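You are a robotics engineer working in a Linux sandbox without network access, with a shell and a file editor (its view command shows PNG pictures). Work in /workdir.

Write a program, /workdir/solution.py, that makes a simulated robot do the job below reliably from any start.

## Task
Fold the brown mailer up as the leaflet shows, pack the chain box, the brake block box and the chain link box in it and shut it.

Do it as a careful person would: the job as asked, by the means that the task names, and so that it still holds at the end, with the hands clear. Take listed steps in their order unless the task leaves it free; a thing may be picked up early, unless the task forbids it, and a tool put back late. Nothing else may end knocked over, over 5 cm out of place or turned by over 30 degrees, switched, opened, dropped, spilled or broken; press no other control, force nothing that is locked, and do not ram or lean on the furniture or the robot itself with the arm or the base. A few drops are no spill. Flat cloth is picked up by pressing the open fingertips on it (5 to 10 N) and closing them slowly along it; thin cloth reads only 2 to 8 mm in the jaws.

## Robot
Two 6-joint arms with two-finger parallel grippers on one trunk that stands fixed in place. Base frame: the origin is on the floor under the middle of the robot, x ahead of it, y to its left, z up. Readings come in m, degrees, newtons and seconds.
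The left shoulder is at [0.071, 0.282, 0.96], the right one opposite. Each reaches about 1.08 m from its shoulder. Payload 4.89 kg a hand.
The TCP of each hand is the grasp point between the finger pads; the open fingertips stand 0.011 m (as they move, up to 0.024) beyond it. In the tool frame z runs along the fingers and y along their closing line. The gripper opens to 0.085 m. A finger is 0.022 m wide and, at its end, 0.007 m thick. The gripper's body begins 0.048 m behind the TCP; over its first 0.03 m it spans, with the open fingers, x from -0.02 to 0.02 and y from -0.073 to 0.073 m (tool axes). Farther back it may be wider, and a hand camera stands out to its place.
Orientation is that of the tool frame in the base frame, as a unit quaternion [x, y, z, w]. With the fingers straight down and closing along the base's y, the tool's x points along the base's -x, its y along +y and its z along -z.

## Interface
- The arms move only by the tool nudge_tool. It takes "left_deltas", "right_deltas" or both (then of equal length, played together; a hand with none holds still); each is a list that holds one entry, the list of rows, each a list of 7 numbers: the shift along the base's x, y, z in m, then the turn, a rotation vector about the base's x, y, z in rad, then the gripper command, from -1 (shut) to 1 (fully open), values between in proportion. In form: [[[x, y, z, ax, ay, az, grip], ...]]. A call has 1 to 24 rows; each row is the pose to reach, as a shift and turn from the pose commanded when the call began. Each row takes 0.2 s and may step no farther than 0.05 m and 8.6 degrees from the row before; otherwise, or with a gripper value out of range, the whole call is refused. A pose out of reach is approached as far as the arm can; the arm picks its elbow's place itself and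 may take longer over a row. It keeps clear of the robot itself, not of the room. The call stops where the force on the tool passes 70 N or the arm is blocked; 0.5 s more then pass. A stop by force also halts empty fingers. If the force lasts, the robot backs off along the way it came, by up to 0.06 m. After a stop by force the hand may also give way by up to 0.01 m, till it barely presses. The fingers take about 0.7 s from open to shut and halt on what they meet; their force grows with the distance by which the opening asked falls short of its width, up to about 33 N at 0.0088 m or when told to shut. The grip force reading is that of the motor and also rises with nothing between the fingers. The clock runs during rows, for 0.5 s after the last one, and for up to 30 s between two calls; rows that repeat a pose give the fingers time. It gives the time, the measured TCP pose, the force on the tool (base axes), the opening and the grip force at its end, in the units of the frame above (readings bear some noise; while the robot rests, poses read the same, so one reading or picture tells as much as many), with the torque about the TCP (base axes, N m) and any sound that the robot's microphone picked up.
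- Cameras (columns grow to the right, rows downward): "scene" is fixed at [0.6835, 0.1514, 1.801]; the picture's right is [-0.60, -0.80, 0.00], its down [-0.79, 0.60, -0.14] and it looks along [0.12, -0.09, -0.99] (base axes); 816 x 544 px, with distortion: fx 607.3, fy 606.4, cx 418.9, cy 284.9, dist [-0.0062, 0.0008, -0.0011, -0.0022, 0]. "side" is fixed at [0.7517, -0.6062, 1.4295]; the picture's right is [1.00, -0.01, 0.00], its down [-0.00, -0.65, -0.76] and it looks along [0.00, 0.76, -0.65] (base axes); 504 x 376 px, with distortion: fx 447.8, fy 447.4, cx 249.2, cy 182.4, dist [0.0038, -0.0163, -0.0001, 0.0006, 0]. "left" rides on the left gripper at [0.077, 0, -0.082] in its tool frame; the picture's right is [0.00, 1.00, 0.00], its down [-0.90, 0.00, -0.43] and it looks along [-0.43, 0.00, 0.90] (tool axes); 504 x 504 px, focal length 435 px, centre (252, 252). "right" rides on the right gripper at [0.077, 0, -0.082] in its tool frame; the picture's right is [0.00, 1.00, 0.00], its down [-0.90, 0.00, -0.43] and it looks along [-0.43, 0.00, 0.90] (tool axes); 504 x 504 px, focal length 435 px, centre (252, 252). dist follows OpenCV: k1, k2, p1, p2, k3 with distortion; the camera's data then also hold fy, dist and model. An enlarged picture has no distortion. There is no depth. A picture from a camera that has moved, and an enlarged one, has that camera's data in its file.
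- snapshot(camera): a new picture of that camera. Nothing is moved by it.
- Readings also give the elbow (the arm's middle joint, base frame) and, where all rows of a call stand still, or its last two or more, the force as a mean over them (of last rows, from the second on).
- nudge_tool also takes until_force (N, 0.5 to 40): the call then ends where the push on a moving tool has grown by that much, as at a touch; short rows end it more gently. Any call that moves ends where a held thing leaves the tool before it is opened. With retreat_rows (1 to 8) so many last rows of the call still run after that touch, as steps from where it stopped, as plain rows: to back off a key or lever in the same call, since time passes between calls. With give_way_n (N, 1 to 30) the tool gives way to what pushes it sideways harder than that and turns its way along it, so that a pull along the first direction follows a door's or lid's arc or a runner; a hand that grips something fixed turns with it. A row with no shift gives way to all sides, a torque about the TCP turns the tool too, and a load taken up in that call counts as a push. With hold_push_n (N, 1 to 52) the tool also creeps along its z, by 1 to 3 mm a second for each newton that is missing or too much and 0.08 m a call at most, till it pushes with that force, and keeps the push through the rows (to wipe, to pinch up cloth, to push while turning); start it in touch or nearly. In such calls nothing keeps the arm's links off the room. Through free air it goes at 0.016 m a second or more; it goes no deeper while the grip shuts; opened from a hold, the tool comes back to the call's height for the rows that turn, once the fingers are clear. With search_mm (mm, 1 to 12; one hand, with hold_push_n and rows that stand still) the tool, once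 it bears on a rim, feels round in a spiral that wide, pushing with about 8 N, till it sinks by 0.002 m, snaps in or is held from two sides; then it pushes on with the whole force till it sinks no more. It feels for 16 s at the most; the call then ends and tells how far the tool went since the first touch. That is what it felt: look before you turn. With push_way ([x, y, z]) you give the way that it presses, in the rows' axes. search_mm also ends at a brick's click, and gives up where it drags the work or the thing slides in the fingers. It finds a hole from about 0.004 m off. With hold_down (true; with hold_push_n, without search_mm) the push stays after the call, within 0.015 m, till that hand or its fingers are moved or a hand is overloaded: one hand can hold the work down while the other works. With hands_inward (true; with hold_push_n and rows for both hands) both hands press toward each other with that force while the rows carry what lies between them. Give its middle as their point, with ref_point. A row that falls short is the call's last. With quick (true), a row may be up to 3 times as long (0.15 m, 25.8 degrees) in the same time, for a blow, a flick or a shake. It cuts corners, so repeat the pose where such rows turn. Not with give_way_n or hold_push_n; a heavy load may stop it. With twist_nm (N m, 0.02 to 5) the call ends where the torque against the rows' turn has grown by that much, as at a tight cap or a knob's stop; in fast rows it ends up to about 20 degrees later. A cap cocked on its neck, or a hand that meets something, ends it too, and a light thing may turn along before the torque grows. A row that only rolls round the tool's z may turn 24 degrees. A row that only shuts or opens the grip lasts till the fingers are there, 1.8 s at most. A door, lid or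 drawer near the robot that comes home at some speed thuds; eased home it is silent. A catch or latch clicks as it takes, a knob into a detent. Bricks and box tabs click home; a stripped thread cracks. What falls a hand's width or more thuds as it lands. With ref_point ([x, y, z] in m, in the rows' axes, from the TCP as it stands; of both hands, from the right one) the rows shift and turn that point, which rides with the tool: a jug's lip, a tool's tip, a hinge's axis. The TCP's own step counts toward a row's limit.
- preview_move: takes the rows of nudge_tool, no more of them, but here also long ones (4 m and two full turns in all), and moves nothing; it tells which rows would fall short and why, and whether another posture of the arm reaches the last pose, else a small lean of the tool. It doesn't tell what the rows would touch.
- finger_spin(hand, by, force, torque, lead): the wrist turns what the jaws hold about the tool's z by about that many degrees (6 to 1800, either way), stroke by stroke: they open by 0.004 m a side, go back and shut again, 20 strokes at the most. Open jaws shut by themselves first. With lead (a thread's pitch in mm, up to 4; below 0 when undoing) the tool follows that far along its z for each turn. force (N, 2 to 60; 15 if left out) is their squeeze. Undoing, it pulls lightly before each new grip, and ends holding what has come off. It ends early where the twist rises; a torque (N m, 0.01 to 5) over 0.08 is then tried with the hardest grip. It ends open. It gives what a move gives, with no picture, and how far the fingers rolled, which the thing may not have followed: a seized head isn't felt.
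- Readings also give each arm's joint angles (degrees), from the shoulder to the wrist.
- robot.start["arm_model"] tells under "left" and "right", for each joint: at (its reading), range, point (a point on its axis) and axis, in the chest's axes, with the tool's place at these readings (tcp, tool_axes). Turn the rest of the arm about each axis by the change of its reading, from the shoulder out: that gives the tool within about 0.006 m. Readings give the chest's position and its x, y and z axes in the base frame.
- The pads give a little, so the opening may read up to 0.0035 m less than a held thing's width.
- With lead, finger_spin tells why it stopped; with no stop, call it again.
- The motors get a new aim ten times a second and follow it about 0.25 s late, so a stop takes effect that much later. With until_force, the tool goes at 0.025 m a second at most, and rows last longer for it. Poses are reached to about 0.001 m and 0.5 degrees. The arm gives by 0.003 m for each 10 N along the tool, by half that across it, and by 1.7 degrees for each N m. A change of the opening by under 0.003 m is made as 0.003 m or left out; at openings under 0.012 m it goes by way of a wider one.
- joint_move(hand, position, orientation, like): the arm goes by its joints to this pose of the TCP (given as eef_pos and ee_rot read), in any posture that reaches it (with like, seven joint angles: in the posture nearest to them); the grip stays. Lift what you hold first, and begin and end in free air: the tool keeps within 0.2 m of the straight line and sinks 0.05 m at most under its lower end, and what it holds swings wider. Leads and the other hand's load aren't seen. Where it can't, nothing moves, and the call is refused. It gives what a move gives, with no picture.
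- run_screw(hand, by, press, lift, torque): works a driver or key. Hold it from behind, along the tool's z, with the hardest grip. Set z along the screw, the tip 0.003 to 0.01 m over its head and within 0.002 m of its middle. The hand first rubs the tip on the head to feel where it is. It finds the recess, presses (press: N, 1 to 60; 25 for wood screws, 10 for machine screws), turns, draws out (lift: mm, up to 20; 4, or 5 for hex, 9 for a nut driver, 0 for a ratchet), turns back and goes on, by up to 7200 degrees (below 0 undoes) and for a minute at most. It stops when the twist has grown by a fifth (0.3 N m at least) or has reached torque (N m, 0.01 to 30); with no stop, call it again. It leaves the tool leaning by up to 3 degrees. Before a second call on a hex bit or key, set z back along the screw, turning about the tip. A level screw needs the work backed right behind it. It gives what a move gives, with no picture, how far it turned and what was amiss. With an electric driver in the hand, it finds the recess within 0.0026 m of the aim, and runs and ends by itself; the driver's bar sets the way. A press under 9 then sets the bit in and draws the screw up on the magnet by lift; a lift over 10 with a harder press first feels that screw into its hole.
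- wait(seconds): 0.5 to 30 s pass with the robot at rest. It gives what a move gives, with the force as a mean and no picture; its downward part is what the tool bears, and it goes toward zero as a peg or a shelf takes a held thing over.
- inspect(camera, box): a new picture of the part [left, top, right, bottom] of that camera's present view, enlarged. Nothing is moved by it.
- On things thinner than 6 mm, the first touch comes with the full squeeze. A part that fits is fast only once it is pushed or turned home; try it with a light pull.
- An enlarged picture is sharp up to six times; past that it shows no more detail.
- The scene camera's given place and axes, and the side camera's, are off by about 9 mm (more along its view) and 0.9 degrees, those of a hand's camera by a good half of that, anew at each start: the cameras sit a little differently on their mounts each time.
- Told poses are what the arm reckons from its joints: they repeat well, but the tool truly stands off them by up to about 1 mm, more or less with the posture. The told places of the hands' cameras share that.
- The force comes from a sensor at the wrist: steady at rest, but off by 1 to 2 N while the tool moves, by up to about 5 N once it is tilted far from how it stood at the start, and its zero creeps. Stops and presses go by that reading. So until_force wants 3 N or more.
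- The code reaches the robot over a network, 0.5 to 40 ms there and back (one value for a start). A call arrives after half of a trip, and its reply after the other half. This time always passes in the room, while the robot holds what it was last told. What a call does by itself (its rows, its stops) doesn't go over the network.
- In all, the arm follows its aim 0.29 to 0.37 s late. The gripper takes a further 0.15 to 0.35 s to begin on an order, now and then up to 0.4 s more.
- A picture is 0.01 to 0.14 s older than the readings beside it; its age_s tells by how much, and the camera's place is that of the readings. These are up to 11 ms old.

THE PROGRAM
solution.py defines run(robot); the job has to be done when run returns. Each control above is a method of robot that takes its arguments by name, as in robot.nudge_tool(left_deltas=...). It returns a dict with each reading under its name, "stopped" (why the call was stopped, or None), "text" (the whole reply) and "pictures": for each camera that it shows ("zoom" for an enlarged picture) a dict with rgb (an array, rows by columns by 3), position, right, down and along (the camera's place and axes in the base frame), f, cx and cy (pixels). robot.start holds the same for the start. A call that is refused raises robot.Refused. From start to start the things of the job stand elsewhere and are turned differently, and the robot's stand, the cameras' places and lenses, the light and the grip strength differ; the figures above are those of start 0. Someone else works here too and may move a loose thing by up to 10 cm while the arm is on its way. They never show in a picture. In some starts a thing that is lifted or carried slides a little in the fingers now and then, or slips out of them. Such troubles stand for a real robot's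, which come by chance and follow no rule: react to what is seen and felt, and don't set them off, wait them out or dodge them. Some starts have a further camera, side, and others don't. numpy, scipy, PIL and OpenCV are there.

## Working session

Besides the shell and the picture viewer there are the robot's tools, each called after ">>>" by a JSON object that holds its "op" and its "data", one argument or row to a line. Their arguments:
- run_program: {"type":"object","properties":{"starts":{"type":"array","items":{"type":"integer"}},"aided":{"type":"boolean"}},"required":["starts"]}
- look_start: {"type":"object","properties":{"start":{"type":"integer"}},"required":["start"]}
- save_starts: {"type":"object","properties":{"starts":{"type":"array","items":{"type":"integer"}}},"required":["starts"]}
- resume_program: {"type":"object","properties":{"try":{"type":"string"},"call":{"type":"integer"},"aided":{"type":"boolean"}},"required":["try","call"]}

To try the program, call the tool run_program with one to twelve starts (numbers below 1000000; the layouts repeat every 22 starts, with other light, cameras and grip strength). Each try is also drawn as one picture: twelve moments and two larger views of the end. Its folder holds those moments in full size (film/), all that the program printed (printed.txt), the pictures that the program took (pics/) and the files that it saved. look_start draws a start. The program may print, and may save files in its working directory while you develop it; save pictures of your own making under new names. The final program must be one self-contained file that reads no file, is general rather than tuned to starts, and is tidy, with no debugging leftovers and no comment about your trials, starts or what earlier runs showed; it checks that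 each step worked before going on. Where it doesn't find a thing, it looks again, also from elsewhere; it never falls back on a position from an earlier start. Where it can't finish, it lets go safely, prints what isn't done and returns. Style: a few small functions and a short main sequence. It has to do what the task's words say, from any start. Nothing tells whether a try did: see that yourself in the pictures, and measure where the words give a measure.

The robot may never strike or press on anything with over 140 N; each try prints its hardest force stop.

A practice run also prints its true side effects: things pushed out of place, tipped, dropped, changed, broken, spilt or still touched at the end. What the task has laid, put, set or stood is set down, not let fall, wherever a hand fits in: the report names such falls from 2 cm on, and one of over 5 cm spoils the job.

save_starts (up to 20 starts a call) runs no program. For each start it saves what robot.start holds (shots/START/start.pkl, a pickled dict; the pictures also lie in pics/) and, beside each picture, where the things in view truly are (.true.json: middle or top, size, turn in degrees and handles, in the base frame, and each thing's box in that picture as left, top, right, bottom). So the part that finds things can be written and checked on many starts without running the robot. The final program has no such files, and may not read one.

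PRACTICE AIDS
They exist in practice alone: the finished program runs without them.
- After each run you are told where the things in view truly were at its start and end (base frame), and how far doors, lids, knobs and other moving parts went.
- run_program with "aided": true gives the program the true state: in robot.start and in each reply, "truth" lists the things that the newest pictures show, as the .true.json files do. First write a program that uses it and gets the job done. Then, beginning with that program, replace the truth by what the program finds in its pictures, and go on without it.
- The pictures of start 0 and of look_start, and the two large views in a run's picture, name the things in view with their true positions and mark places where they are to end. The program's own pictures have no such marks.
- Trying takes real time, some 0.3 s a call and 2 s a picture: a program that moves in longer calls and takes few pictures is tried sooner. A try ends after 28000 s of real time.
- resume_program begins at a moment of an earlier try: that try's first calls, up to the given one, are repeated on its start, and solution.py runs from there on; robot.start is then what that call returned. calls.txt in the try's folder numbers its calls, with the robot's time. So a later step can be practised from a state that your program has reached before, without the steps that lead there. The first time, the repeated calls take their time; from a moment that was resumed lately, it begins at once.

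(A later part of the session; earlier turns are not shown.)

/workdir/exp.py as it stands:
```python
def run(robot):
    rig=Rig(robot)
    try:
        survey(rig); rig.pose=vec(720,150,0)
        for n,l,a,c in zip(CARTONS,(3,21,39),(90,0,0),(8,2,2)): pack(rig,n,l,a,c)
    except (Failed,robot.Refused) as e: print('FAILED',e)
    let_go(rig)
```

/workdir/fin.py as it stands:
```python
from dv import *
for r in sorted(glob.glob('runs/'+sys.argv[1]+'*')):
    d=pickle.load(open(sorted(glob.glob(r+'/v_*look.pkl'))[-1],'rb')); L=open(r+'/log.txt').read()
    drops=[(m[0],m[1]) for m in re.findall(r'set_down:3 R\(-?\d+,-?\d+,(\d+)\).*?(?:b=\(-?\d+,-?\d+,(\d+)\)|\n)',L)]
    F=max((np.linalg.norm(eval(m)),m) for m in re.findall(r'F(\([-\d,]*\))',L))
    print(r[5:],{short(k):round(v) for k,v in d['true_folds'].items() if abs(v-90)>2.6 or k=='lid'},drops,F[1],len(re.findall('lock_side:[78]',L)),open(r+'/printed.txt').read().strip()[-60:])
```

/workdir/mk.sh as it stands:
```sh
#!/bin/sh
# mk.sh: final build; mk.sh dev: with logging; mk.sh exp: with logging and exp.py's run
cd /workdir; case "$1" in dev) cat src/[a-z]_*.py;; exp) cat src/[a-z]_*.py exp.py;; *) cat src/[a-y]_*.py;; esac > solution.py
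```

>>> {"op": "run_program", "data": {
  "starts": [56,58,61,65,74,49,45,64,40,41],
  "aided": true
}}

```text
start 56: the program ran to its end; ended at 692 s after 303 calls; force stops 0; side effects: none; picture: runs/077_start56/film.png
truly, at the start (base frame, m): brown mailer middle [0.752, 0.211, 0.741], turned -90.0 degrees; chain box middle [0.687, -0.18, 0.758], turned 104.0 degrees; brown mailer inside top [0.756, 0.211, 0.743], turned -90.0 degrees; brake block box middle [0.772, -0.157, 0.758], turned 99.0 degrees; chain link box middle [0.857, -0.148, 0.757], turned 106.0 degrees; brown mailer front wall middle [0.66, 0.211, 0.741], turned to 0.0 degrees (shut 90.0, open 0.0); brown mailer left front ear middle [0.661, 0.326, 0.741], turned to -0.0 degrees (shut 90.0, open 0.0); brown mailer right front ear middle [0.661, 0.096, 0.741], turned to -0.0 degrees (shut 90.0, open 0.0); brown mailer left outer wall middle [0.752, 0.341, 0.741], turned to -0.0 degrees (shut 90.0, open 0.0); brown mailer right outer wall middle [0.753, 0.081, 0.741], turned to -0.0 degrees (shut 90.0, open 0.0); brown mailer left wall top middle [0.752, 0.381, 0.741], turned to 0.0 degrees (shut 90.0, open 0.0); order board middle [0.773, -0.162, 0.744], turned 102.0 degrees; brown mailer right wall top middle [0.753, 0.042, 0.741], turned to 0.0 degrees (shut 90.0, open 0.0); brown mailer left inner wall middle [0.752, 0.42, 0.741], turned to 0.0 degrees (shut 90.0, open 0.0); brown mailer back wall middle [0.846, 0.212, 0.741], turned to -0.0 degrees (shut 90.0, open 0.0); brown mailer right inner wall middle [0.753, 0.002, 0.741], turned to 0.0 degrees (shut 90.0, open 0.0)
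truly, at the end (base frame, m): brown mailer middle [0.674, 0.208, 0.741], turned -89.0 degrees; chain box middle [0.675, 0.2, 0.752], turned 93.0 degrees; brown mailer inside top [0.678, 0.208, 0.743], turned -89.0 degrees; brake block box middle [0.681, 0.197, 0.77], turned 1.0 degrees; chain link box middle [0.679, 0.199, 0.787], turned 1.0 degrees; brown mailer left wall top middle [0.672, 0.298, 0.814], turned to 91.6 degrees (shut 90.0, open 0.0); brown mailer left front ear middle [0.641, 0.297, 0.777], turned to 89.5 degrees (shut 90.0, open 0.0); brown mailer left outer wall middle [0.672, 0.301, 0.778], turned to 89.6 degrees (shut 90.0, open 0.0); brown mailer left lid wing middle [0.674, 0.288, 0.787], turned to 93.4 degrees (shut 90.0, open 0.0); brown mailer left inner wall middle [0.673, 0.294, 0.778], turned to 87.9 degrees (shut 90.0, open 0.0); brown mailer left back ear middle [0.703, 0.298, 0.776], turned to 89.5 degrees (shut 90.0, open 0.0)
truly, parts that move: brown mailer front wall turns from 90 (shut) to 0 (open) degrees: 0 at the start, -4.2 to 137.6 on the way, 89.3 at the end; brown mailer left front ear turns from 90 (shut) to 0 (open) degrees: -0 at the start, -5.4 to 165 on the way, 89.5 at the end; brown mailer right front ear turns from 90 (shut) to 0 (open) degrees: -0 at the start, -5.4 to 163.8 on the way, 89.5 at the end; brown mailer left outer wall turns from 90 (shut) to 0 (open) degrees: -0 at the start, -0 to 90.4 on the way, 89.6 at the end; brown mailer right outer wall turns from 90 (shut) to 0 (open) degrees: -0 at the start, -0 to 90.4 on the way, 89.6 at the end; brown mailer left wall top turns from 90 (shut) to 0 (open) degrees: 0 at the start, -0.3 to 94.4 on the way, 91.6 at the end; brown mailer right wall top turns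 from 90 (shut) to 0 (open) degrees: 0 at the start, -0.3 to 93.8 on the way, 89.7 at the end; brown mailer left inner wall turns from 90 (shut) to 0 (open) degrees: 0 at the start, 0 to 149.6 on the way, 87.9 at the end
The mailer is folded, packed and shut.

start 58: the program ran to its end; ended at 706 s after 314 calls; force stops 0; side effects: none; picture: runs/077_start58/film.png
truly, at the start (base frame, m): brown mailer middle [0.77, 0.22, 0.741], turned -89.0 degrees; chain box middle [0.786, -0.267, 0.758], turned 173.0 degrees; brown mailer inside top [0.774, 0.22, 0.743], turned -89.0 degrees; brake block box middle [0.795, -0.179, 0.758], turned 168.0 degrees; chain link box middle [0.818, -0.097, 0.757], turned 175.0 degrees; brown mailer front wall middle [0.677, 0.218, 0.741], turned to 0.0 degrees (shut 90.0, open 0.0); brown mailer left front ear middle [0.676, 0.333, 0.741], turned to -0.0 degrees (shut 90.0, open 0.0); order board middle [0.8, -0.18, 0.744], turned 171.0 degrees; brown mailer right front ear middle [0.68, 0.103, 0.741], turned to -0.0 degrees (shut 90.0, open 0.0); brown mailer left outer wall middle [0.767, 0.35, 0.741], turned to -0.0 degrees (shut 90.0, open 0.0); brown mailer left wall top middle [0.766, 0.39, 0.741], turned to 0.0 degrees (shut 90.0, open 0.0); brown mailer left inner wall middle [0.766, 0.429, 0.741], turned to 0.0 degrees (shut 90.0, open 0.0); brown mailer right inner wall middle [0.774, 0.011, 0.741], turned to 0.0 degrees (shut 90.0, open 0.0); brown mailer right outer wall middle [0.772, 0.09, 0.741], turned to -0.0 degrees (shut 90.0, open 0.0); brown mailer right wall top middle [0.773, 0.05, 0.741], turned to 0.0 degrees (shut 90.0, open 0.0); brown mailer left back ear middle [0.859,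 0.337, 0.741], turned to 0.0 degrees (shut 90.0, open 0.0)
truly, at the end (base frame, m): brown mailer middle [0.667, 0.206, 0.741], turned -88.0 degrees; chain box middle [0.667, 0.198, 0.752], turned -87.0 degrees; brown mailer inside top [0.671, 0.206, 0.743], turned -88.0 degrees; brake block box middle [0.671, 0.195, 0.77], turned -177.0 degrees; chain link box middle [0.67, 0.195, 0.787], turned -178.0 degrees; brown mailer left wall top middle [0.663, 0.296, 0.814], turned to 91.3 degrees (shut 90.0, open 0.0); brown mailer left front ear middle [0.631, 0.295, 0.777], turned to 89.5 degrees (shut 90.0, open 0.0); brown mailer left outer wall middle [0.663, 0.299, 0.778], turned to 89.6 degrees (shut 90.0, open 0.0); brown mailer left lid wing middle [0.665, 0.285, 0.786], turned to 95.2 degrees (shut 90.0, open 0.0); brown mailer left inner wall middle [0.663, 0.292, 0.778], turned to 88.2 degrees (shut 90.0, open 0.0); brown mailer left back ear middle [0.694, 0.297, 0.776], turned to 89.5 degrees (shut 90.0, open 0.0)
truly, parts that move: brown mailer front wall turns from 90 (shut) to 0 (open) degrees: 0 at the start, -4.2 to 138.4 on the way, 89.3 at the end; brown mailer left front ear turns from 90 (shut) to 0 (open) degrees: -0 at the start, -6.8 to 165.7 on the way, 89.5 at the end; brown mailer right front ear turns from 90 (shut) to 0 (open) degrees: -0 at the start, -6.8 to 163.7 on the way, 89.5 at the end; brown mailer left outer wall turns from 90 (shut) to 0 (open) degrees: -0 at the start, -0 to 90.4 on the way, 89.6 at the end; brown mailer left wall top turns from 90 (shut) to 0 (open) degrees: 0 at the start, -0.2 to 94.3 on the way, 91.3 at the end; brown mailer left inner wall turns from 90 (shut) to 0 (open) degrees: 0 at the start, 0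 to 151.1 on the way, 88.2 at the end; brown mailer right inner wall turns from 90 (shut) to 0 (open) degrees: 0 at the start, 0 to 149.4 on the way, 89.3 at the end; brown mailer right outer wall turns from 90 (shut) to 0 (open) degrees: -0 at the start, -0 to 90.4 on the way, 89.6 at the end
Looking again: the carton is not in the fingers.
The mailer is folded, packed and shut.

start 61: the program ran to its end; ended at 717 s after 322 calls; force stops 0; side effects: none; picture: runs/077_start61/film.png
truly, at the start (base frame, m): brown mailer middle [0.748, 0.27, 0.741], turned -97.0 degrees; chain box middle [0.705, -0.097, 0.758], turned 91.0 degrees; brown mailer inside top [0.752, 0.27, 0.743], turned -97.0 degrees; brake block box middle [0.793, -0.093, 0.758], turned 86.0 degrees; chain link box middle [0.878, -0.103, 0.757], turned 93.0 degrees; brown mailer left front ear middle [0.672, 0.397, 0.741], turned to -0.0 degrees (shut 90.0, open 0.0); order board middle [0.793, -0.098, 0.744], turned 89.0 degrees; brown mailer front wall middle [0.656, 0.282, 0.741], turned to 0.0 degrees (shut 90.0, open 0.0); brown mailer left outer wall middle [0.765, 0.399, 0.741], turned to -0.0 degrees (shut 90.0, open 0.0); brown mailer right front ear middle [0.643, 0.168, 0.741], turned to -0.0 degrees (shut 90.0, open 0.0); brown mailer left wall top middle [0.77, 0.439, 0.741], turned to 0.0 degrees (shut 90.0, open 0.0); brown mailer left inner wall middle [0.775, 0.478, 0.741], turned to 0.0 degrees (shut 90.0, open 0.0); brown mailer right inner wall middle [0.721, 0.063, 0.741], turned to 0.0 degrees (shut 90.0, open 0.0); brown mailer right outer wall middle [0.732, 0.142, 0.741], turned to -0.0 degrees (shut 90.0, open 0.0); brown mailer left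 back ear middle [0.854, 0.373, 0.741], turned to 0.0 degrees (shut 90.0, open 0.0); brown mailer back wall middle [0.841, 0.258, 0.741], turned to -0.0 degrees (shut 90.0, open 0.0)
truly, at the end (base frame, m): brown mailer middle [0.671, 0.201, 0.741], turned -90.0 degrees; chain box middle [0.672, 0.193, 0.752], turned 89.0 degrees; brown mailer inside top [0.675, 0.201, 0.743], turned -90.0 degrees; brake block box middle [0.676, 0.19, 0.77], turned 1.0 degrees; chain link box middle [0.677, 0.189, 0.787], turned 0.0 degrees; brown mailer left wall top middle [0.672, 0.291, 0.814], turned to 91.6 degrees (shut 90.0, open 0.0); brown mailer left front ear middle [0.64, 0.291, 0.777], turned to 89.5 degrees (shut 90.0, open 0.0); brown mailer left outer wall middle [0.672, 0.294, 0.778], turned to 89.6 degrees (shut 90.0, open 0.0); brown mailer left lid wing middle [0.673, 0.281, 0.787], turned to 94.3 degrees (shut 90.0, open 0.0); brown mailer left inner wall middle [0.672, 0.287, 0.778], turned to 87.9 degrees (shut 90.0, open 0.0)
truly, parts that move: brown mailer left front ear turns from 90 (shut) to 0 (open) degrees: -0 at the start, -4.2 to 165.1 on the way, 89.5 at the end; brown mailer front wall turns from 90 (shut) to 0 (open) degrees: 0 at the start, -4.4 to 136.9 on the way, 89.3 at the end; brown mailer left outer wall turns from 90 (shut) to 0 (open) degrees: -0 at the start, -0 to 90.4 on the way, 89.6 at the end; brown mailer right front ear turns from 90 (shut) to 0 (open) degrees: -0 at the start, -4.2 to 163.4 on the way, 89.5 at the end; brown mailer left wall top turns from 90 (shut) to 0 (open) degrees: 0 at the start, -0.2 to 94.5 on the way, 91.6 at the end; brown mailer left inner wall turns from 90 (shut) to 0 (open) degrees: 0 at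 the start, 0 to 149.5 on the way, 87.9 at the end; brown mailer right inner wall turns from 90 (shut) to 0 (open) degrees: 0 at the start, 0 to 148.7 on the way, 89.8 at the end; brown mailer right outer wall turns from 90 (shut) to 0 (open) degrees: -0 at the start, -0 to 90.4 on the way, 89.6 at the end
The mailer is folded, packed and shut.

start 65: the program ran to its end; ended at 692 s after 304 calls; force stops 0; side effects: none; picture: runs/077_start65/film.png
truly, at the start (base frame, m): brown mailer middle [0.733, 0.255, 0.741], turned -79.0 degrees; chain box middle [0.702, -0.131, 0.758], turned 55.0 degrees; brown mailer inside top [0.737, 0.256, 0.743], turned -79.0 degrees; brake block box middle [0.775, -0.181, 0.758], turned 50.0 degrees; chain link box middle [0.837, -0.239, 0.757], turned 57.0 degrees; order board middle [0.772, -0.185, 0.744], turned 53.0 degrees; brown mailer front wall middle [0.642, 0.237, 0.741], turned to 0.0 degrees (shut 90.0, open 0.0); brown mailer left front ear middle [0.62, 0.35, 0.741], turned to -0.0 degrees (shut 90.0, open 0.0); brown mailer right front ear middle [0.666, 0.124, 0.741], turned to -0.0 degrees (shut 90.0, open 0.0); brown mailer left outer wall middle [0.707, 0.383, 0.741], turned to -0.0 degrees (shut 90.0, open 0.0); brown mailer right outer wall middle [0.759, 0.128, 0.741], turned to -0.0 degrees (shut 90.0, open 0.0); brown mailer back wall middle [0.824, 0.274, 0.741], turned to -0.0 degrees (shut 90.0, open 0.0); brown mailer left wall top middle [0.699, 0.422, 0.741], turned to 0.0 degrees (shut 90.0, open 0.0); brown mailer left back ear middle [0.8, 0.386, 0.741], turned to 0.0 degrees (shut 90.0, open 0.0); brown mailer right wall top middle [0.767, 0.089, 0.741], turned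 to 0.0 degrees (shut 90.0, open 0.0); brown mailer left inner wall middle [0.692, 0.46, 0.741], turned to 0.0 degrees (shut 90.0, open 0.0)
truly, at the end (base frame, m): brown mailer middle [0.669, 0.204, 0.741], turned -89.0 degrees; chain box middle [0.669, 0.196, 0.752], turned 91.0 degrees; brown mailer inside top [0.673, 0.204, 0.743], turned -89.0 degrees; brake block box middle [0.674, 0.193, 0.77], turned 1.0 degrees; chain link box middle [0.672, 0.193, 0.787], turned 0.0 degrees; brown mailer left wall top middle [0.668, 0.294, 0.814], turned to 91.4 degrees (shut 90.0, open 0.0); brown mailer left front ear middle [0.636, 0.294, 0.777], turned to 89.5 degrees (shut 90.0, open 0.0); brown mailer left outer wall middle [0.668, 0.297, 0.778], turned to 89.6 degrees (shut 90.0, open 0.0); brown mailer left lid wing middle [0.669, 0.284, 0.787], turned to 94.7 degrees (shut 90.0, open 0.0); brown mailer left inner wall middle [0.668, 0.29, 0.778], turned to 88.0 degrees (shut 90.0, open 0.0); brown mailer left back ear middle [0.698, 0.295, 0.776], turned to 89.5 degrees (shut 90.0, open 0.0)
truly, parts that move: brown mailer front wall turns from 90 (shut) to 0 (open) degrees: 0 at the start, -4.3 to 137.4 on the way, 89.3 at the end; brown mailer left front ear turns from 90 (shut) to 0 (open) degrees: -0 at the start, -5.1 to 164.8 on the way, 89.5 at the end; brown mailer right front ear turns from 90 (shut) to 0 (open) degrees: -0 at the start, -5.1 to 165.3 on the way, 89.5 at the end; brown mailer left outer wall turns from 90 (shut) to 0 (open) degrees: -0 at the start, -0 to 90.5 on the way, 89.6 at the end; brown mailer right outer wall turns from 90 (shut) to 0 (open) degrees: -0 at the start, -0 to 90.4 on the way, 89.6 at the end; brown mailer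 back wall turns from 90 (shut) to 0 (open) degrees: -0 at the start, -1.2 to 130.1 on the way, 91 at the end; brown mailer left wall top turns from 90 (shut) to 0 (open) degrees: 0 at the start, -0.3 to 94.5 on the way, 91.4 at the end; brown mailer left back ear turns from 90 (shut) to 0 (open) degrees: 0 at the start, 0 to 162 on the way, 89.5 at the end
The mailer is folded, packed and shut.

start 74: the program ran to its end; ended at 716 s after 316 calls; force stops 0; side effects: none; picture: runs/077_start74/film.png
truly, at the start (base frame, m): brown mailer middle [0.77, 0.237, 0.741], turned -28.0 degrees; chain box middle [0.816, -0.18, 0.758], turned 114.0 degrees; brown mailer inside top [0.772, 0.241, 0.743], turned -28.0 degrees; brake block box middle [0.896, -0.142, 0.758], turned 109.0 degrees; chain link box middle [0.978, -0.119, 0.757], turned 116.0 degrees; brown mailer left back ear middle [0.712, 0.372, 0.741], turned to 0.0 degrees (shut 90.0, open 0.0); brown mailer left wall top middle [0.621, 0.317, 0.741], turned to -0.0 degrees (shut 90.0, open 0.0); brown mailer left inner wall middle [0.586, 0.336, 0.741], turned to -0.0 degrees (shut 90.0, open 0.0); brown mailer left outer wall middle [0.656, 0.298, 0.741], turned to -0.0 degrees (shut 90.0, open 0.0); brown mailer left lid wing middle [0.761, 0.451, 0.741], turned to 0.0 degrees (shut 90.0, open 0.0); brown mailer back wall middle [0.814, 0.319, 0.741], turned to -0.0 degrees (shut 90.0, open 0.0); brown mailer left front ear middle [0.626, 0.211, 0.741], turned to -0.0 degrees (shut 90.0, open 0.0); brown mailer lid middle [0.857, 0.4, 0.741], turned to -0.0 degrees (shut 90.0, open 0.0); brown mailer front wall middle [0.727, 0.155, 0.741], turned to 0.0 degrees (shut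 90.0, open 0.0); brown mailer tuck flap middle [0.899, 0.477, 0.741], turned to -0.0 degrees (shut 90.0, open 0.0); brown mailer right back ear middle [0.915, 0.263, 0.741], turned to 0.0 degrees (shut 90.0, open 0.0)
truly, at the end (base frame, m): brown mailer middle [0.667, 0.211, 0.741], turned -89.0 degrees; chain box middle [0.667, 0.201, 0.752], turned -86.0 degrees; brown mailer inside top [0.671, 0.211, 0.743], turned -89.0 degrees; brake block box middle [0.668, 0.2, 0.77], turned 2.0 degrees; chain link box middle [0.67, 0.198, 0.787], turned -178.0 degrees; brown mailer left wall top middle [0.665, 0.301, 0.814], turned to 91.4 degrees (shut 90.0, open 0.0); brown mailer left front ear middle [0.633, 0.3, 0.777], turned to 89.5 degrees (shut 90.0, open 0.0); brown mailer left outer wall middle [0.665, 0.304, 0.778], turned to 89.6 degrees (shut 90.0, open 0.0); brown mailer left lid wing middle [0.667, 0.29, 0.786], turned to 95.1 degrees (shut 90.0, open 0.0); brown mailer left inner wall middle [0.665, 0.297, 0.778], turned to 88.0 degrees (shut 90.0, open 0.0); brown mailer left back ear middle [0.695, 0.301, 0.776], turned to 89.5 degrees (shut 90.0, open 0.0)
truly, parts that move: brown mailer left back ear turns from 90 (shut) to 0 (open) degrees: 0 at the start, 0 to 161.4 on the way, 89.5 at the end; brown mailer left wall top turns from 90 (shut) to 0 (open) degrees: -0 at the start, -0.3 to 94.4 on the way, 91.4 at the end; brown mailer left inner wall turns from 90 (shut) to 0 (open) degrees: -0 at the start, -0 to 150 on the way, 88 at the end; brown mailer left outer wall turns from 90 (shut) to 0 (open) degrees: -0 at the start, -0 to 90.4 on the way, 89.6 at the end; brown mailer left lid wing turns from 90 (shut) to 0 (open) degrees: 0 at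 the start, -0.2 to 172 on the way, 95.1 at the end; brown mailer back wall turns from 90 (shut) to 0 (open) degrees: -0 at the start, -1.5 to 130.4 on the way, 91 at the end; brown mailer left front ear turns from 90 (shut) to 0 (open) degrees: -0 at the start, -4.5 to 164.4 on the way, 89.5 at the end; brown mailer lid turns from 90 (shut) to 0 (open) degrees: -0 at the start, -33.7 to 91 on the way, 91 at the end
The mailer is folded, packed and shut.

start 49: the program ran to its end; ended at 773 s after 332 calls; force stops 0; side effects: none; picture: runs/077_start49/film.png
truly, at the start (base frame, m): brown mailer middle [0.755, 0.317, 0.741], turned -84.0 degrees; chain box middle [0.774, 0.001, 0.758], turned -2.0 degrees; brown mailer inside top [0.758, 0.318, 0.743], turned -84.0 degrees; brake block box middle [0.773, -0.088, 0.758], turned -7.0 degrees; chain link box middle [0.758, -0.172, 0.757], turned 0.0 degrees; brown mailer front wall middle [0.662, 0.307, 0.741], turned to 0.0 degrees (shut 90.0, open 0.0); brown mailer right front ear middle [0.676, 0.193, 0.741], turned to -0.0 degrees (shut 90.0, open 0.0); brown mailer left front ear middle [0.651, 0.422, 0.741], turned to -0.0 degrees (shut 90.0, open 0.0); brown mailer right outer wall middle [0.768, 0.188, 0.741], turned to -0.0 degrees (shut 90.0, open 0.0); brown mailer left outer wall middle [0.741, 0.446, 0.741], turned to -0.0 degrees (shut 90.0, open 0.0); brown mailer right wall top middle [0.772, 0.148, 0.741], turned to 0.0 degrees (shut 90.0, open 0.0); brown mailer left wall top middle [0.737, 0.486, 0.741], turned to 0.0 degrees (shut 90.0, open 0.0); brown mailer right inner wall middle [0.777, 0.109, 0.741], turned to 0.0 degrees (shut 90.0, open 0.0); order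 board middle [0.768, -0.087, 0.744], turned -4.0 degrees; brown mailer left inner wall middle [0.732, 0.525, 0.741], turned to 0.0 degrees (shut 90.0, open 0.0); brown mailer back wall middle [0.847, 0.327, 0.741], turned to -0.0 degrees (shut 90.0, open 0.0)
truly, at the end (base frame, m): brown mailer middle [0.673, 0.197, 0.741], turned -87.0 degrees; chain box middle [0.675, 0.188, 0.752], turned 93.0 degrees; brown mailer inside top [0.677, 0.198, 0.743], turned -87.0 degrees; brake block box middle [0.677, 0.186, 0.77], turned 3.0 degrees; chain link box middle [0.679, 0.186, 0.787], turned 3.0 degrees; brown mailer left wall top middle [0.669, 0.287, 0.814], turned to 92.2 degrees (shut 90.0, open 0.0); brown mailer left front ear middle [0.638, 0.286, 0.777], turned to 89.5 degrees (shut 90.0, open 0.0); brown mailer left outer wall middle [0.669, 0.291, 0.778], turned to 89.6 degrees (shut 90.0, open 0.0); brown mailer left lid wing middle [0.671, 0.277, 0.787], turned to 95.2 degrees (shut 90.0, open 0.0); brown mailer left inner wall middle [0.669, 0.284, 0.778], turned to 87.3 degrees (shut 90.0, open 0.0)
truly, parts that move: brown mailer front wall turns from 90 (shut) to 0 (open) degrees: 0 at the start, -4.1 to 138.4 on the way, 89.3 at the end; brown mailer right front ear turns from 90 (shut) to 0 (open) degrees: -0 at the start, -6.8 to 163.7 on the way, 89.5 at the end; brown mailer left front ear turns from 90 (shut) to 0 (open) degrees: -0 at the start, -6.8 to 163.4 on the way, 89.5 at the end; brown mailer right outer wall turns from 90 (shut) to 0 (open) degrees: -0 at the start, -0 to 90.4 on the way, 89.6 at the end; brown mailer left outer wall turns from 90 (shut) to 0 (open) degrees: -0 at the start, -0 to 90.4 on the way, 89.6 at the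 end; brown mailer right wall top turns from 90 (shut) to 0 (open) degrees: 0 at the start, -0.1 to 94.3 on the way, 89.3 at the end; brown mailer left wall top turns from 90 (shut) to 0 (open) degrees: 0 at the start, -0.1 to 94.9 on the way, 92.2 at the end; brown mailer right inner wall turns from 90 (shut) to 0 (open) degrees: 0 at the start, 0 to 148.1 on the way, 90.1 at the end
The mailer is folded, packed and shut.

start 45: the program ran to its end; ended at 697 s after 304 calls; force stops 0; side effects: none; picture: runs/077_start45/film.png
truly, at the start (base frame, m): brown mailer middle [0.771, 0.308, 0.741], turned -102.0 degrees; chain box middle [0.929, -0.073, 0.758], turned -86.0 degrees; brown mailer inside top [0.775, 0.307, 0.743], turned -102.0 degrees; brake block box middle [0.841, -0.081, 0.758], turned -91.0 degrees; chain link box middle [0.756, -0.076, 0.757], turned -84.0 degrees; brown mailer front wall middle [0.68, 0.327, 0.741], turned to -0.0 degrees (shut 90.0, open 0.0); brown mailer right front ear middle [0.658, 0.214, 0.741], turned to -0.0 degrees (shut 90.0, open 0.0); brown mailer left front ear middle [0.705, 0.44, 0.741], turned to -0.0 degrees (shut 90.0, open 0.0); brown mailer right outer wall middle [0.744, 0.181, 0.741], turned to -0.0 degrees (shut 90.0, open 0.0); brown mailer left outer wall middle [0.798, 0.435, 0.741], turned to -0.0 degrees (shut 90.0, open 0.0); brown mailer right inner wall middle [0.728, 0.103, 0.741], turned to 0.0 degrees (shut 90.0, open 0.0); brown mailer right wall top middle [0.736, 0.142, 0.741], turned to 0.0 degrees (shut 90.0, open 0.0); order board middle [0.841, -0.076, 0.744], turned -88.0 degrees; brown mailer left wall top middle [0.806, 0.474, 0.741], turned to 0.0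 degrees (shut 90.0, open 0.0); brown mailer left inner wall middle [0.814, 0.512, 0.741], turned to 0.0 degrees (shut 90.0, open 0.0); brown mailer back wall middle [0.862, 0.289, 0.741], turned to -0.0 degrees (shut 90.0, open 0.0)
truly, at the end (base frame, m): brown mailer middle [0.717, 0.156, 0.741], turned -91.0 degrees; chain box middle [0.717, 0.148, 0.752], turned -91.0 degrees; brown mailer inside top [0.721, 0.156, 0.743], turned -91.0 degrees; brake block box middle [0.719, 0.145, 0.77], turned 179.0 degrees; chain link box middle [0.718, 0.146, 0.787], turned 179.0 degrees
truly, parts that move: brown mailer front wall turns from 90 (shut) to 0 (open) degrees: -0 at the start, -4.1 to 139.8 on the way, 89.3 at the end; brown mailer right front ear turns from 90 (shut) to 0 (open) degrees: -0 at the start, -9.6 to 164.1 on the way, 89.5 at the end; brown mailer left front ear turns from 90 (shut) to 0 (open) degrees: -0 at the start, -9.6 to 163.1 on the way, 89.5 at the end; brown mailer right outer wall turns from 90 (shut) to 0 (open) degrees: -0 at the start, -0 to 90.4 on the way, 89.6 at the end; brown mailer left outer wall turns from 90 (shut) to 0 (open) degrees: -0 at the start, -0 to 90.4 on the way, 89.6 at the end; brown mailer right inner wall turns from 90 (shut) to 0 (open) degrees: 0 at the start, 0 to 149.3 on the way, 89.7 at the end; brown mailer right wall top turns from 90 (shut) to 0 (open) degrees: 0 at the start, -0.2 to 94.2 on the way, 89.7 at the end; brown mailer left wall top turns from 90 (shut) to 0 (open) degrees: 0 at the start, -0.2 to 95 on the way, 91.8 at the end
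The mailer is folded, packed and shut.

start 64: the program ran to its end; ended at 717 s after 315 calls; force stops 0; side effects: none; picture: runs/077_start64/film.png
truly, at the start (base frame, m): brown mailer middle [0.756, 0.227, 0.741], turned -110.0 degrees; chain box middle [0.932, -0.122, 0.758], turned -98.0 degrees; brown mailer inside top [0.76, 0.226, 0.743], turned -110.0 degrees; brake block box middle [0.844, -0.113, 0.758], turned -103.0 degrees; chain link box middle [0.762, -0.09, 0.757], turned -96.0 degrees; brown mailer front wall middle [0.669, 0.259, 0.741], turned to -0.0 degrees (shut 90.0, open 0.0); brown mailer right front ear middle [0.63, 0.151, 0.741], turned to -0.0 degrees (shut 90.0, open 0.0); brown mailer left front ear middle [0.71, 0.367, 0.741], turned to -0.0 degrees (shut 90.0, open 0.0); brown mailer right outer wall middle [0.711, 0.105, 0.741], turned to -0.0 degrees (shut 90.0, open 0.0); brown mailer right wall top middle [0.697, 0.068, 0.741], turned to 0.0 degrees (shut 90.0, open 0.0); brown mailer right inner wall middle [0.683, 0.031, 0.741], turned to 0.0 degrees (shut 90.0, open 0.0); brown mailer left outer wall middle [0.801, 0.349, 0.741], turned to -0.0 degrees (shut 90.0, open 0.0); brown mailer back wall middle [0.843, 0.195, 0.741], turned to -0.0 degrees (shut 90.0, open 0.0); brown mailer right back ear middle [0.802, 0.087, 0.741], turned to 0.0 degrees (shut 90.0, open 0.0); brown mailer left wall top middle [0.815, 0.386, 0.741], turned to 0.0 degrees (shut 90.0, open 0.0); brown mailer left inner wall middle [0.829, 0.423, 0.741], turned to 0.0 degrees (shut 90.0, open 0.0)
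truly, at the end (base frame, m): brown mailer middle [0.723, 0.149, 0.741], turned -90.0 degrees; chain box middle [0.722, 0.14, 0.752], turned -90.0 degrees; brown mailer inside top [0.727, 0.149, 0.743], turned -90.0 degrees; brake block box middle [0.726, 0.139, 0.77], turned -180.0 degrees; chain link box middle [0.724, 0.138, 0.787], turned 180.0 degrees
truly, parts that move: brown mailer front wall turns from 90 (shut) to 0 (open) degrees: -0 at the start, -4.1 to 138.3 on the way, 89.3 at the end; brown mailer right front ear turns from 90 (shut) to 0 (open) degrees: -0 at the start, -6.6 to 164.5 on the way, 89.5 at the end; brown mailer left front ear turns from 90 (shut) to 0 (open) degrees: -0 at the start, -6.6 to 163 on the way, 89.5 at the end; brown mailer right outer wall turns from 90 (shut) to 0 (open) degrees: -0 at the start, -0 to 90.5 on the way, 89.6 at the end; brown mailer right wall top turns from 90 (shut) to 0 (open) degrees: 0 at the start, -0.2 to 93.9 on the way, 89.9 at the end; brown mailer right inner wall turns from 90 (shut) to 0 (open) degrees: 0 at the start, 0 to 149.4 on the way, 89.5 at the end; brown mailer left outer wall turns from 90 (shut) to 0 (open) degrees: -0 at the start, -0 to 90.4 on the way, 89.6 at the end; brown mailer back wall turns from 90 (shut) to 0 (open) degrees: -0 at the start, -0.8 to 130 on the way, 91 at the end
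Looking again: the brake block box does not lie flat under the hand.
The mailer is folded, packed and shut.

start 40: the program ran to its end; ended at 698 s after 304 calls; force stops 0; side effects: none; picture: runs/077_start40/film.png
truly, at the start (base frame, m): brown mailer middle [0.738, 0.224, 0.741], turned -100.0 degrees; chain box middle [0.912, -0.013, 0.758], turned 4.0 degrees; brown mailer inside top [0.742, 0.224, 0.743], turned -100.0 degrees; brake block box middle [0.921, -0.101, 0.758], turned -1.0 degrees; chain link box middle [0.916, -0.186, 0.757], turned 6.0 degrees; brown mailer left front ear middle [0.668, 0.354, 0.741], turned to -0.0 degrees (shut 90.0, open 0.0); brown mailer front wall middle [0.647, 0.24, 0.741], turned to 0.0 degrees (shut 90.0, open 0.0); brown mailer right front ear middle [0.628, 0.127, 0.741], turned to -0.0 degrees (shut 90.0, open 0.0); brown mailer left outer wall middle [0.761, 0.352, 0.741], turned to -0.0 degrees (shut 90.0, open 0.0); brown mailer left wall top middle [0.768, 0.392, 0.741], turned to 0.0 degrees (shut 90.0, open 0.0); brown mailer left inner wall middle [0.775, 0.43, 0.741], turned to 0.0 degrees (shut 90.0, open 0.0); brown mailer right outer wall middle [0.716, 0.096, 0.741], turned to -0.0 degrees (shut 90.0, open 0.0); brown mailer right inner wall middle [0.702, 0.018, 0.741], turned to 0.0 degrees (shut 90.0, open 0.0); order board middle [0.916, -0.101, 0.744], turned 2.0 degrees; brown mailer left back ear middle [0.849, 0.322, 0.741], turned to 0.0 degrees (shut 90.0, open 0.0); brown mailer back wall middle [0.83, 0.208, 0.741], turned to -0.0 degrees (shut 90.0, open 0.0)
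truly, at the end (base frame, m): brown mailer middle [0.665, 0.21, 0.741], turned -88.0 degrees; chain box middle [0.666, 0.205, 0.752], turned 92.0 degrees; brown mailer inside top [0.669, 0.21, 0.743], turned -88.0 degrees; brake block box middle [0.67, 0.199, 0.77], turned 1.0 degrees; chain link box middle [0.671, 0.2, 0.787], turned 1.0 degrees; brown mailer left wall top middle [0.662, 0.3, 0.814], turned to 91.3 degrees (shut 90.0, open 0.0); brown mailer left front ear middle [0.631, 0.299, 0.777], turned to 89.5 degrees (shut 90.0, open 0.0); brown mailer left outer wall middle [0.662, 0.303, 0.778], turned to 89.6 degrees (shut 90.0, open 0.0); brown mailer left lid wing middle [0.664, 0.29, 0.786], turned to 95.1 degrees (shut 90.0, open 0.0); brown mailer left inner wall middle [0.663, 0.296, 0.778], turned to 88.1 degrees (shut 90.0, open 0.0); brown mailer left back ear middle [0.693, 0.301, 0.776], turned to 89.5 degrees (shut 90.0, open 0.0)
truly, parts that move: brown mailer left front ear turns from 90 (shut) to 0 (open) degrees: -0 at the start, -8.4 to 165.7 on the way, 89.5 at the end; brown mailer front wall turns from 90 (shut) to 0 (open) degrees: 0 at the start, -4.1 to 139.2 on the way, 89.3 at the end; brown mailer right front ear turns from 90 (shut) to 0 (open) degrees: -0 at the start, -8.4 to 164.5 on the way, 89.5 at the end; brown mailer left outer wall turns from 90 (shut) to 0 (open) degrees: -0 at the start, -0 to 90.4 on the way, 89.6 at the end; brown mailer left wall top turns from 90 (shut) to 0 (open) degrees: 0 at the start, -0.1 to 94.4 on the way, 91.3 at the end; brown mailer left inner wall turns from 90 (shut) to 0 (open) degrees: 0 at the start, 0 to 149.3 on the way, 88.1 at the end; brown mailer right outer wall turns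 from 90 (shut) to 0 (open) degrees: -0 at the start, -0 to 90.4 on the way, 89.6 at the end; brown mailer right inner wall turns from 90 (shut) to 0 (open) degrees: 0 at the start, 0 to 149.1 on the way, 89 at the end
The mailer is folded, packed and shut.

start 41: the program ran to its end; ended at 697 s after 313 calls; force stops 0; side effects: none; picture: runs/077_start41/film.png
truly, at the start (base frame, m): brown mailer middle [0.722, 0.28, 0.741], turned -75.0 degrees; chain box middle [0.785, -0.078, 0.758], turned 100.0 degrees; brown mailer inside top [0.726, 0.281, 0.743], turned -75.0 degrees; brake block box middle [0.871, -0.062, 0.758], turned 95.0 degrees; chain link box middle [0.957, -0.059, 0.757], turned 102.0 degrees; brown mailer left front ear middle [0.604, 0.367, 0.741], turned to -0.0 degrees (shut 90.0, open 0.0); brown mailer left wall top middle [0.678, 0.444, 0.741], turned to 0.0 degrees (shut 90.0, open 0.0); brown mailer left outer wall middle [0.688, 0.405, 0.741], turned to -0.0 degrees (shut 90.0, open 0.0); brown mailer left inner wall middle [0.668, 0.482, 0.741], turned to 0.0 degrees (shut 90.0, open 0.0); brown mailer front wall middle [0.632, 0.256, 0.741], turned to 0.0 degrees (shut 90.0, open 0.0); brown mailer left back ear middle [0.781, 0.414, 0.741], turned to 0.0 degrees (shut 90.0, open 0.0); brown mailer right front ear middle [0.663, 0.145, 0.741], turned to -0.0 degrees (shut 90.0, open 0.0); brown mailer back wall middle [0.812, 0.304, 0.741], turned to -0.0 degrees (shut 90.0, open 0.0); order board middle [0.872, -0.067, 0.744], turned 98.0 degrees; brown mailer right inner wall middle [0.775, 0.078, 0.741], turned to 0.0 degrees (shut 90.0, open 0.0); brown mailer right outer wall middle [0.755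, 0.154, 0.741], turned to -0.0 degrees (shut 90.0, open 0.0)
truly, at the end (base frame, m): brown mailer middle [0.669, 0.206, 0.741], turned -89.0 degrees; chain box middle [0.668, 0.197, 0.752], turned 92.0 degrees; brown mailer inside top [0.673, 0.206, 0.743], turned -89.0 degrees; brake block box middle [0.671, 0.195, 0.77], turned 1.0 degrees; chain link box middle [0.673, 0.195, 0.787], turned 2.0 degrees; brown mailer left wall top middle [0.667, 0.296, 0.814], turned to 91.9 degrees (shut 90.0, open 0.0); brown mailer left front ear middle [0.635, 0.295, 0.777], turned to 89.5 degrees (shut 90.0, open 0.0); brown mailer left outer wall middle [0.666, 0.299, 0.778], turned to 89.6 degrees (shut 90.0, open 0.0); brown mailer left lid wing middle [0.668, 0.286, 0.787], turned to 94.1 degrees (shut 90.0, open 0.0); brown mailer left inner wall middle [0.667, 0.292, 0.778], turned to 87.5 degrees (shut 90.0, open 0.0); brown mailer left back ear middle [0.697, 0.297, 0.776], turned to 89.5 degrees (shut 90.0, open 0.0)
truly, parts that move: brown mailer left front ear turns from 90 (shut) to 0 (open) degrees: -0 at the start, -6.7 to 167 on the way, 89.5 at the end; brown mailer left wall top turns from 90 (shut) to 0 (open) degrees: 0 at the start, -0.2 to 94.6 on the way, 91.9 at the end; brown mailer left outer wall turns from 90 (shut) to 0 (open) degrees: -0 at the start, -0 to 90.4 on the way, 89.6 at the end; brown mailer left inner wall turns from 90 (shut) to 0 (open) degrees: 0 at the start, 0 to 149.5 on the way, 87.5 at the end; brown mailer front wall turns from 90 (shut) to 0 (open) degrees: 0 at the start, -4.1 to 138.3 on the way, 89.3 at the end; brown mailer left back ear turns from 90 (shut) to 0 (open) degrees: 0 at the start, 0 to 163.3 on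 the way, 89.5 at the end; brown mailer right front ear turns from 90 (shut) to 0 (open) degrees: -0 at the start, -6.7 to 165.4 on the way, 89.5 at the end; brown mailer back wall turns from 90 (shut) to 0 (open) degrees: -0 at the start, -0.7 to 130.7 on the way, 91 at the end
The mailer is folded, packed and shut.
```

```bash
cd /workdir && rm -rf tmp/src_077 && cp -r src tmp/src_077; python3 fin.py 077; grep -n -B8 -A14 'shove_carton:6' runs/077_start64/log.txt | cut -d- -f2- | cut -c1-160 | head -40
```

```text
077_start40 {'lw': 95, 'l': 90, 'rw': 95} [('28', '26'), ('23', '31'), ('40', '48')] (-5,-5,50) 0 The mailer is folded, packed and shut.
077_start41 {'lw': 94, 'l': 89, 'rw': 94} [('29', '28'), ('23', '30'), ('41', '48')] (-14,3,49) 0 The mailer is folded, packed and shut.
077_start45 {'lw': 97, 'l': 90, 'rw': 95} [('28', '28'), ('27', '12'), ('41', '47')] (-10,0,49) 0 The mailer is folded, packed and shut.
077_start49 {'liw': 87, 'lw': 95, 'l': 90, 'rw': 95} [('14', '15'), ('22', '31'), ('40', '48')] (-13,1,49) 0 The mailer is folded, packed and shut.
077_start56 {'lw': 93, 'l': 90, 'rw': 94} [('28', '28'), ('23', '30'), ('40', '48')] (-10,4,48) 0 The mailer is folded, packed and shut.
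077_start58 {'lw': 95, 'l': 90, 'rw': 94} [('28', '24'), ('23', '30'), ('40', '47')] (-9,-8,50) 0 s not in the fingers.
The mailer is folded, packed and shut.
077_start61 {'lw': 94, 'l': 89, 'rw': 94} [('28', '27'), ('24', '30'), ('41', '47')] (-11,1,47) 0 The mailer is folded, packed and shut.
077_start64 {'lw': 94, 'l': 90, 'rw': 94} [('29', '29'), ('23', '30'), ('41', '30')] (-10,0,51) 0  flat under the hand.
The mailer is folded, packed and shut.
077_start65 {'lw': 95, 'l': 89, 'rw': 94} [('28', '29'), ('22', '30'), ('41', '48')] (-11,4,48) 0 The mailer is folded, packed and shut.
077_start74 {'lw': 95, 'l': 91, 'rw': 95} [('28', '28'), ('24', '30'), ('41', '47')] (-9,5,49) 0 The mailer is folded, packed and shut.
226 search_carton:10 snap scene
  search bbb [-0.5  1.5 -1. ]
227 close_in:4 R(124,-255,108) o68.3
228 spot_carton:2 snap right
  bbb@9 1.34 [-0.9 -1.7  0.5]
229 close_in:4 R(123,-259,43) o68.3 bbb=(188,-268,18)
230 spot_carton:2 snap right
  bbb@0 0.73 [-4.  -2.3  1.5]
281,81) M=1,0,0
232 shove_carton:7 R(228,-279,36) lwt=93
233 shove_carton:8 R(169,-267,37)
234 shove_carton:9 R(177,-269,81)
235 leave_mailer:3 R(156,-268,124)
236 park:2 R(-263,-581,299)
237 search_carton:10 snap scene
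  search bbb [-1.5  1.5  0. ]
238 close_in:4 R(187,-266,109) o68.3
239 spot_carton:2 snap right
  bbb@9 1.34 [-0.9 -1.5 -1. ]
240 close_in:4 R(188,-270,43) o68.3
241 spot_carton:2 snap right
  bbb@9 1.29 [-1.3 -2.4 -1. ]
242 close_in:10 R(187,-270,38) o68.3 M=1,1,0
```

View /workdir/runs/077_start64/film.png

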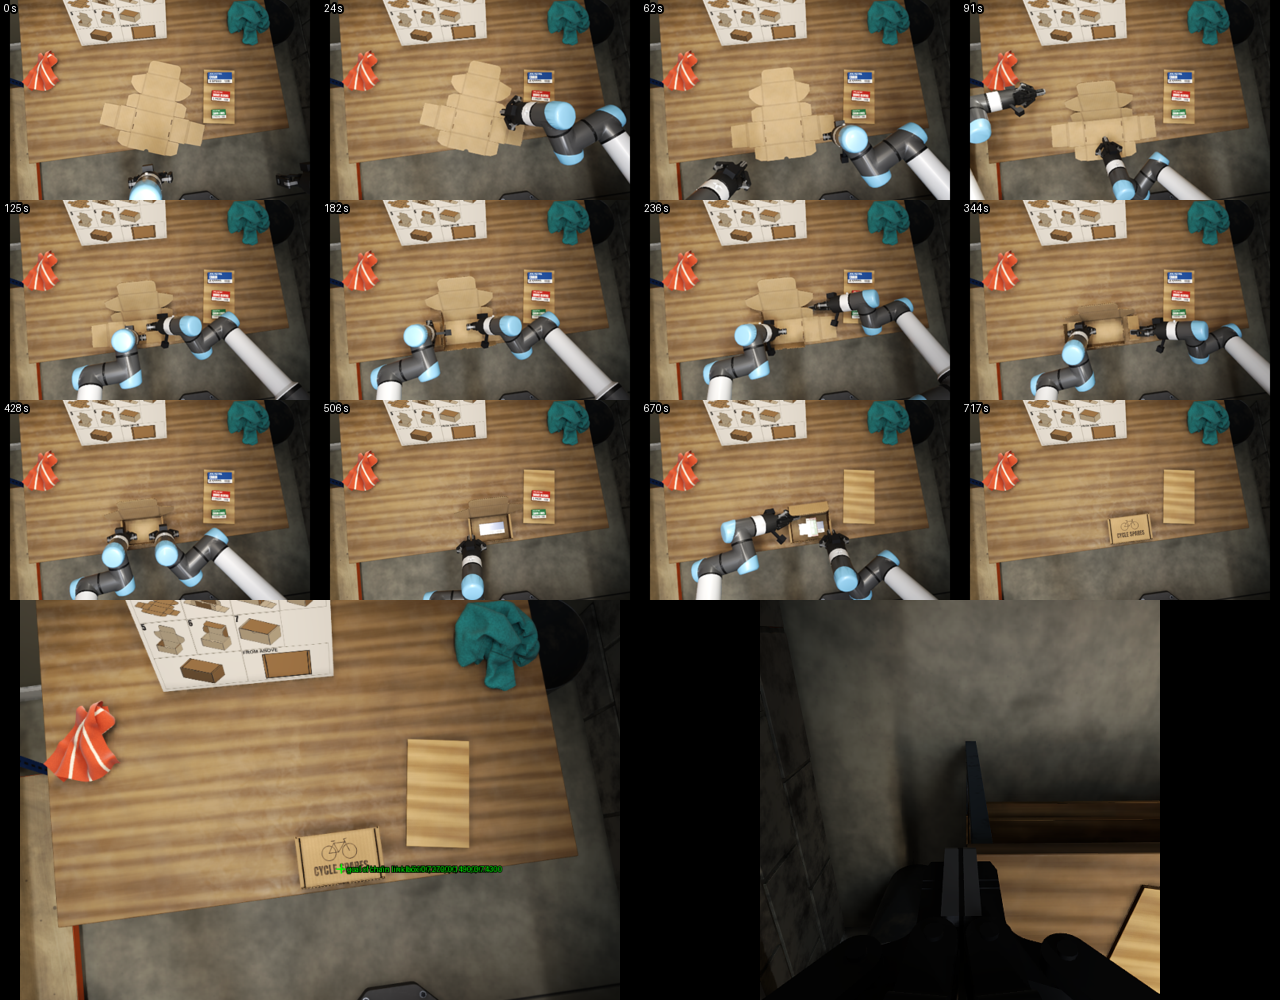

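```bash
cd /workdir && sh mk.sh && awk 'length>120{print FILENAME": "FNR": "length}' src/[a-y]_*.py; python3 -m pyflakes solution.py 2>&1 | head; python3 -m pycodestyle --max-line-length=120 solution.py 2>&1 | head -3; python3 - <<'E'
import ast,re,collections
s=open('solution.py').read(); t=ast.parse(s)
names=collections.Counter(re.findall(r'[A-Za-z_]\w*',s))
for n in ast.walk(t):
    if isinstance(n,(ast.FunctionDef,ast.ClassDef)) and names[n.name]<2: print('unused',n.name)
    if isinstance(n,ast.FunctionDef):
        loads={x.id for x in ast.walk(n) if isinstance(x,ast.Name) and isinstance(x.ctx,ast.Load)}
        for a in n.args.args:
            if a.arg not in loads and a.arg!='self': print('unused arg',n.name,a.arg)
        for x in ast.walk(n):
            if isinstance(x,ast.Name) and isinstance(x.ctx,ast.Store) and x.id not in loads and x.id!='_': print('unused var',n.name,x.id)
        if n.end_lineno-n.lineno>24: print('long',n.name,n.end_lineno-n.lineno)
for n in t.body:
    if isinstance(n,ast.Assign):
        for x in ast.walk(n.targets[0]):
            if isinstance(x,ast.Name) and names[x.id]<2: print('unused',x.id)
E
grep -n 'open(\|truth\|pickle\|trial\|start [0-9]' solution.py; wc solution.py; grep -n '#' solution.py
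```

```text
src/d_rig.py: 134: 122
python3.13: No module named pyflakes
python3.13: No module named pycodestyle
long calibrate 33
unused arg raise_back_wall hand
long shut_lid 29
unused run
 1232  7122 55685 solution.py
37:# ---------------------------------------------------------------- geometry
93:# -------------------------------------------------------- the mailer's shape
178:# ------------------------------------------------------------------ vision
294:    points = points + 1.2 * normals  # blur makes a pale thing look larger
402:# ---------------------------------------------------------------- the robot
412:ARM_AXIS = {hand: vec(60, s * 420) for hand, s in SIDE.items()}  # the uprights about which the arms swing
413:RIGHT_REACH = vec(830, -80), 340  # middle and half width of the part of the table that the right arm serves
581:# ------------------------------------------------------- looking and holding
705:# ------------------------------------------------------------------ folding
878:# ------------------------------------------------------------------ the lid
961:# ------------------------------------------------------------------ packing
963:OVER_CARTONS, OVER_WALLS = 48, 98  # heights of the fingertips while they carry
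1041:            shove_carton(rig, name, pose, 1, 50, 36)  # topples one that stands on edge
1123:# -------------------------------------------------------------- the sequence
```

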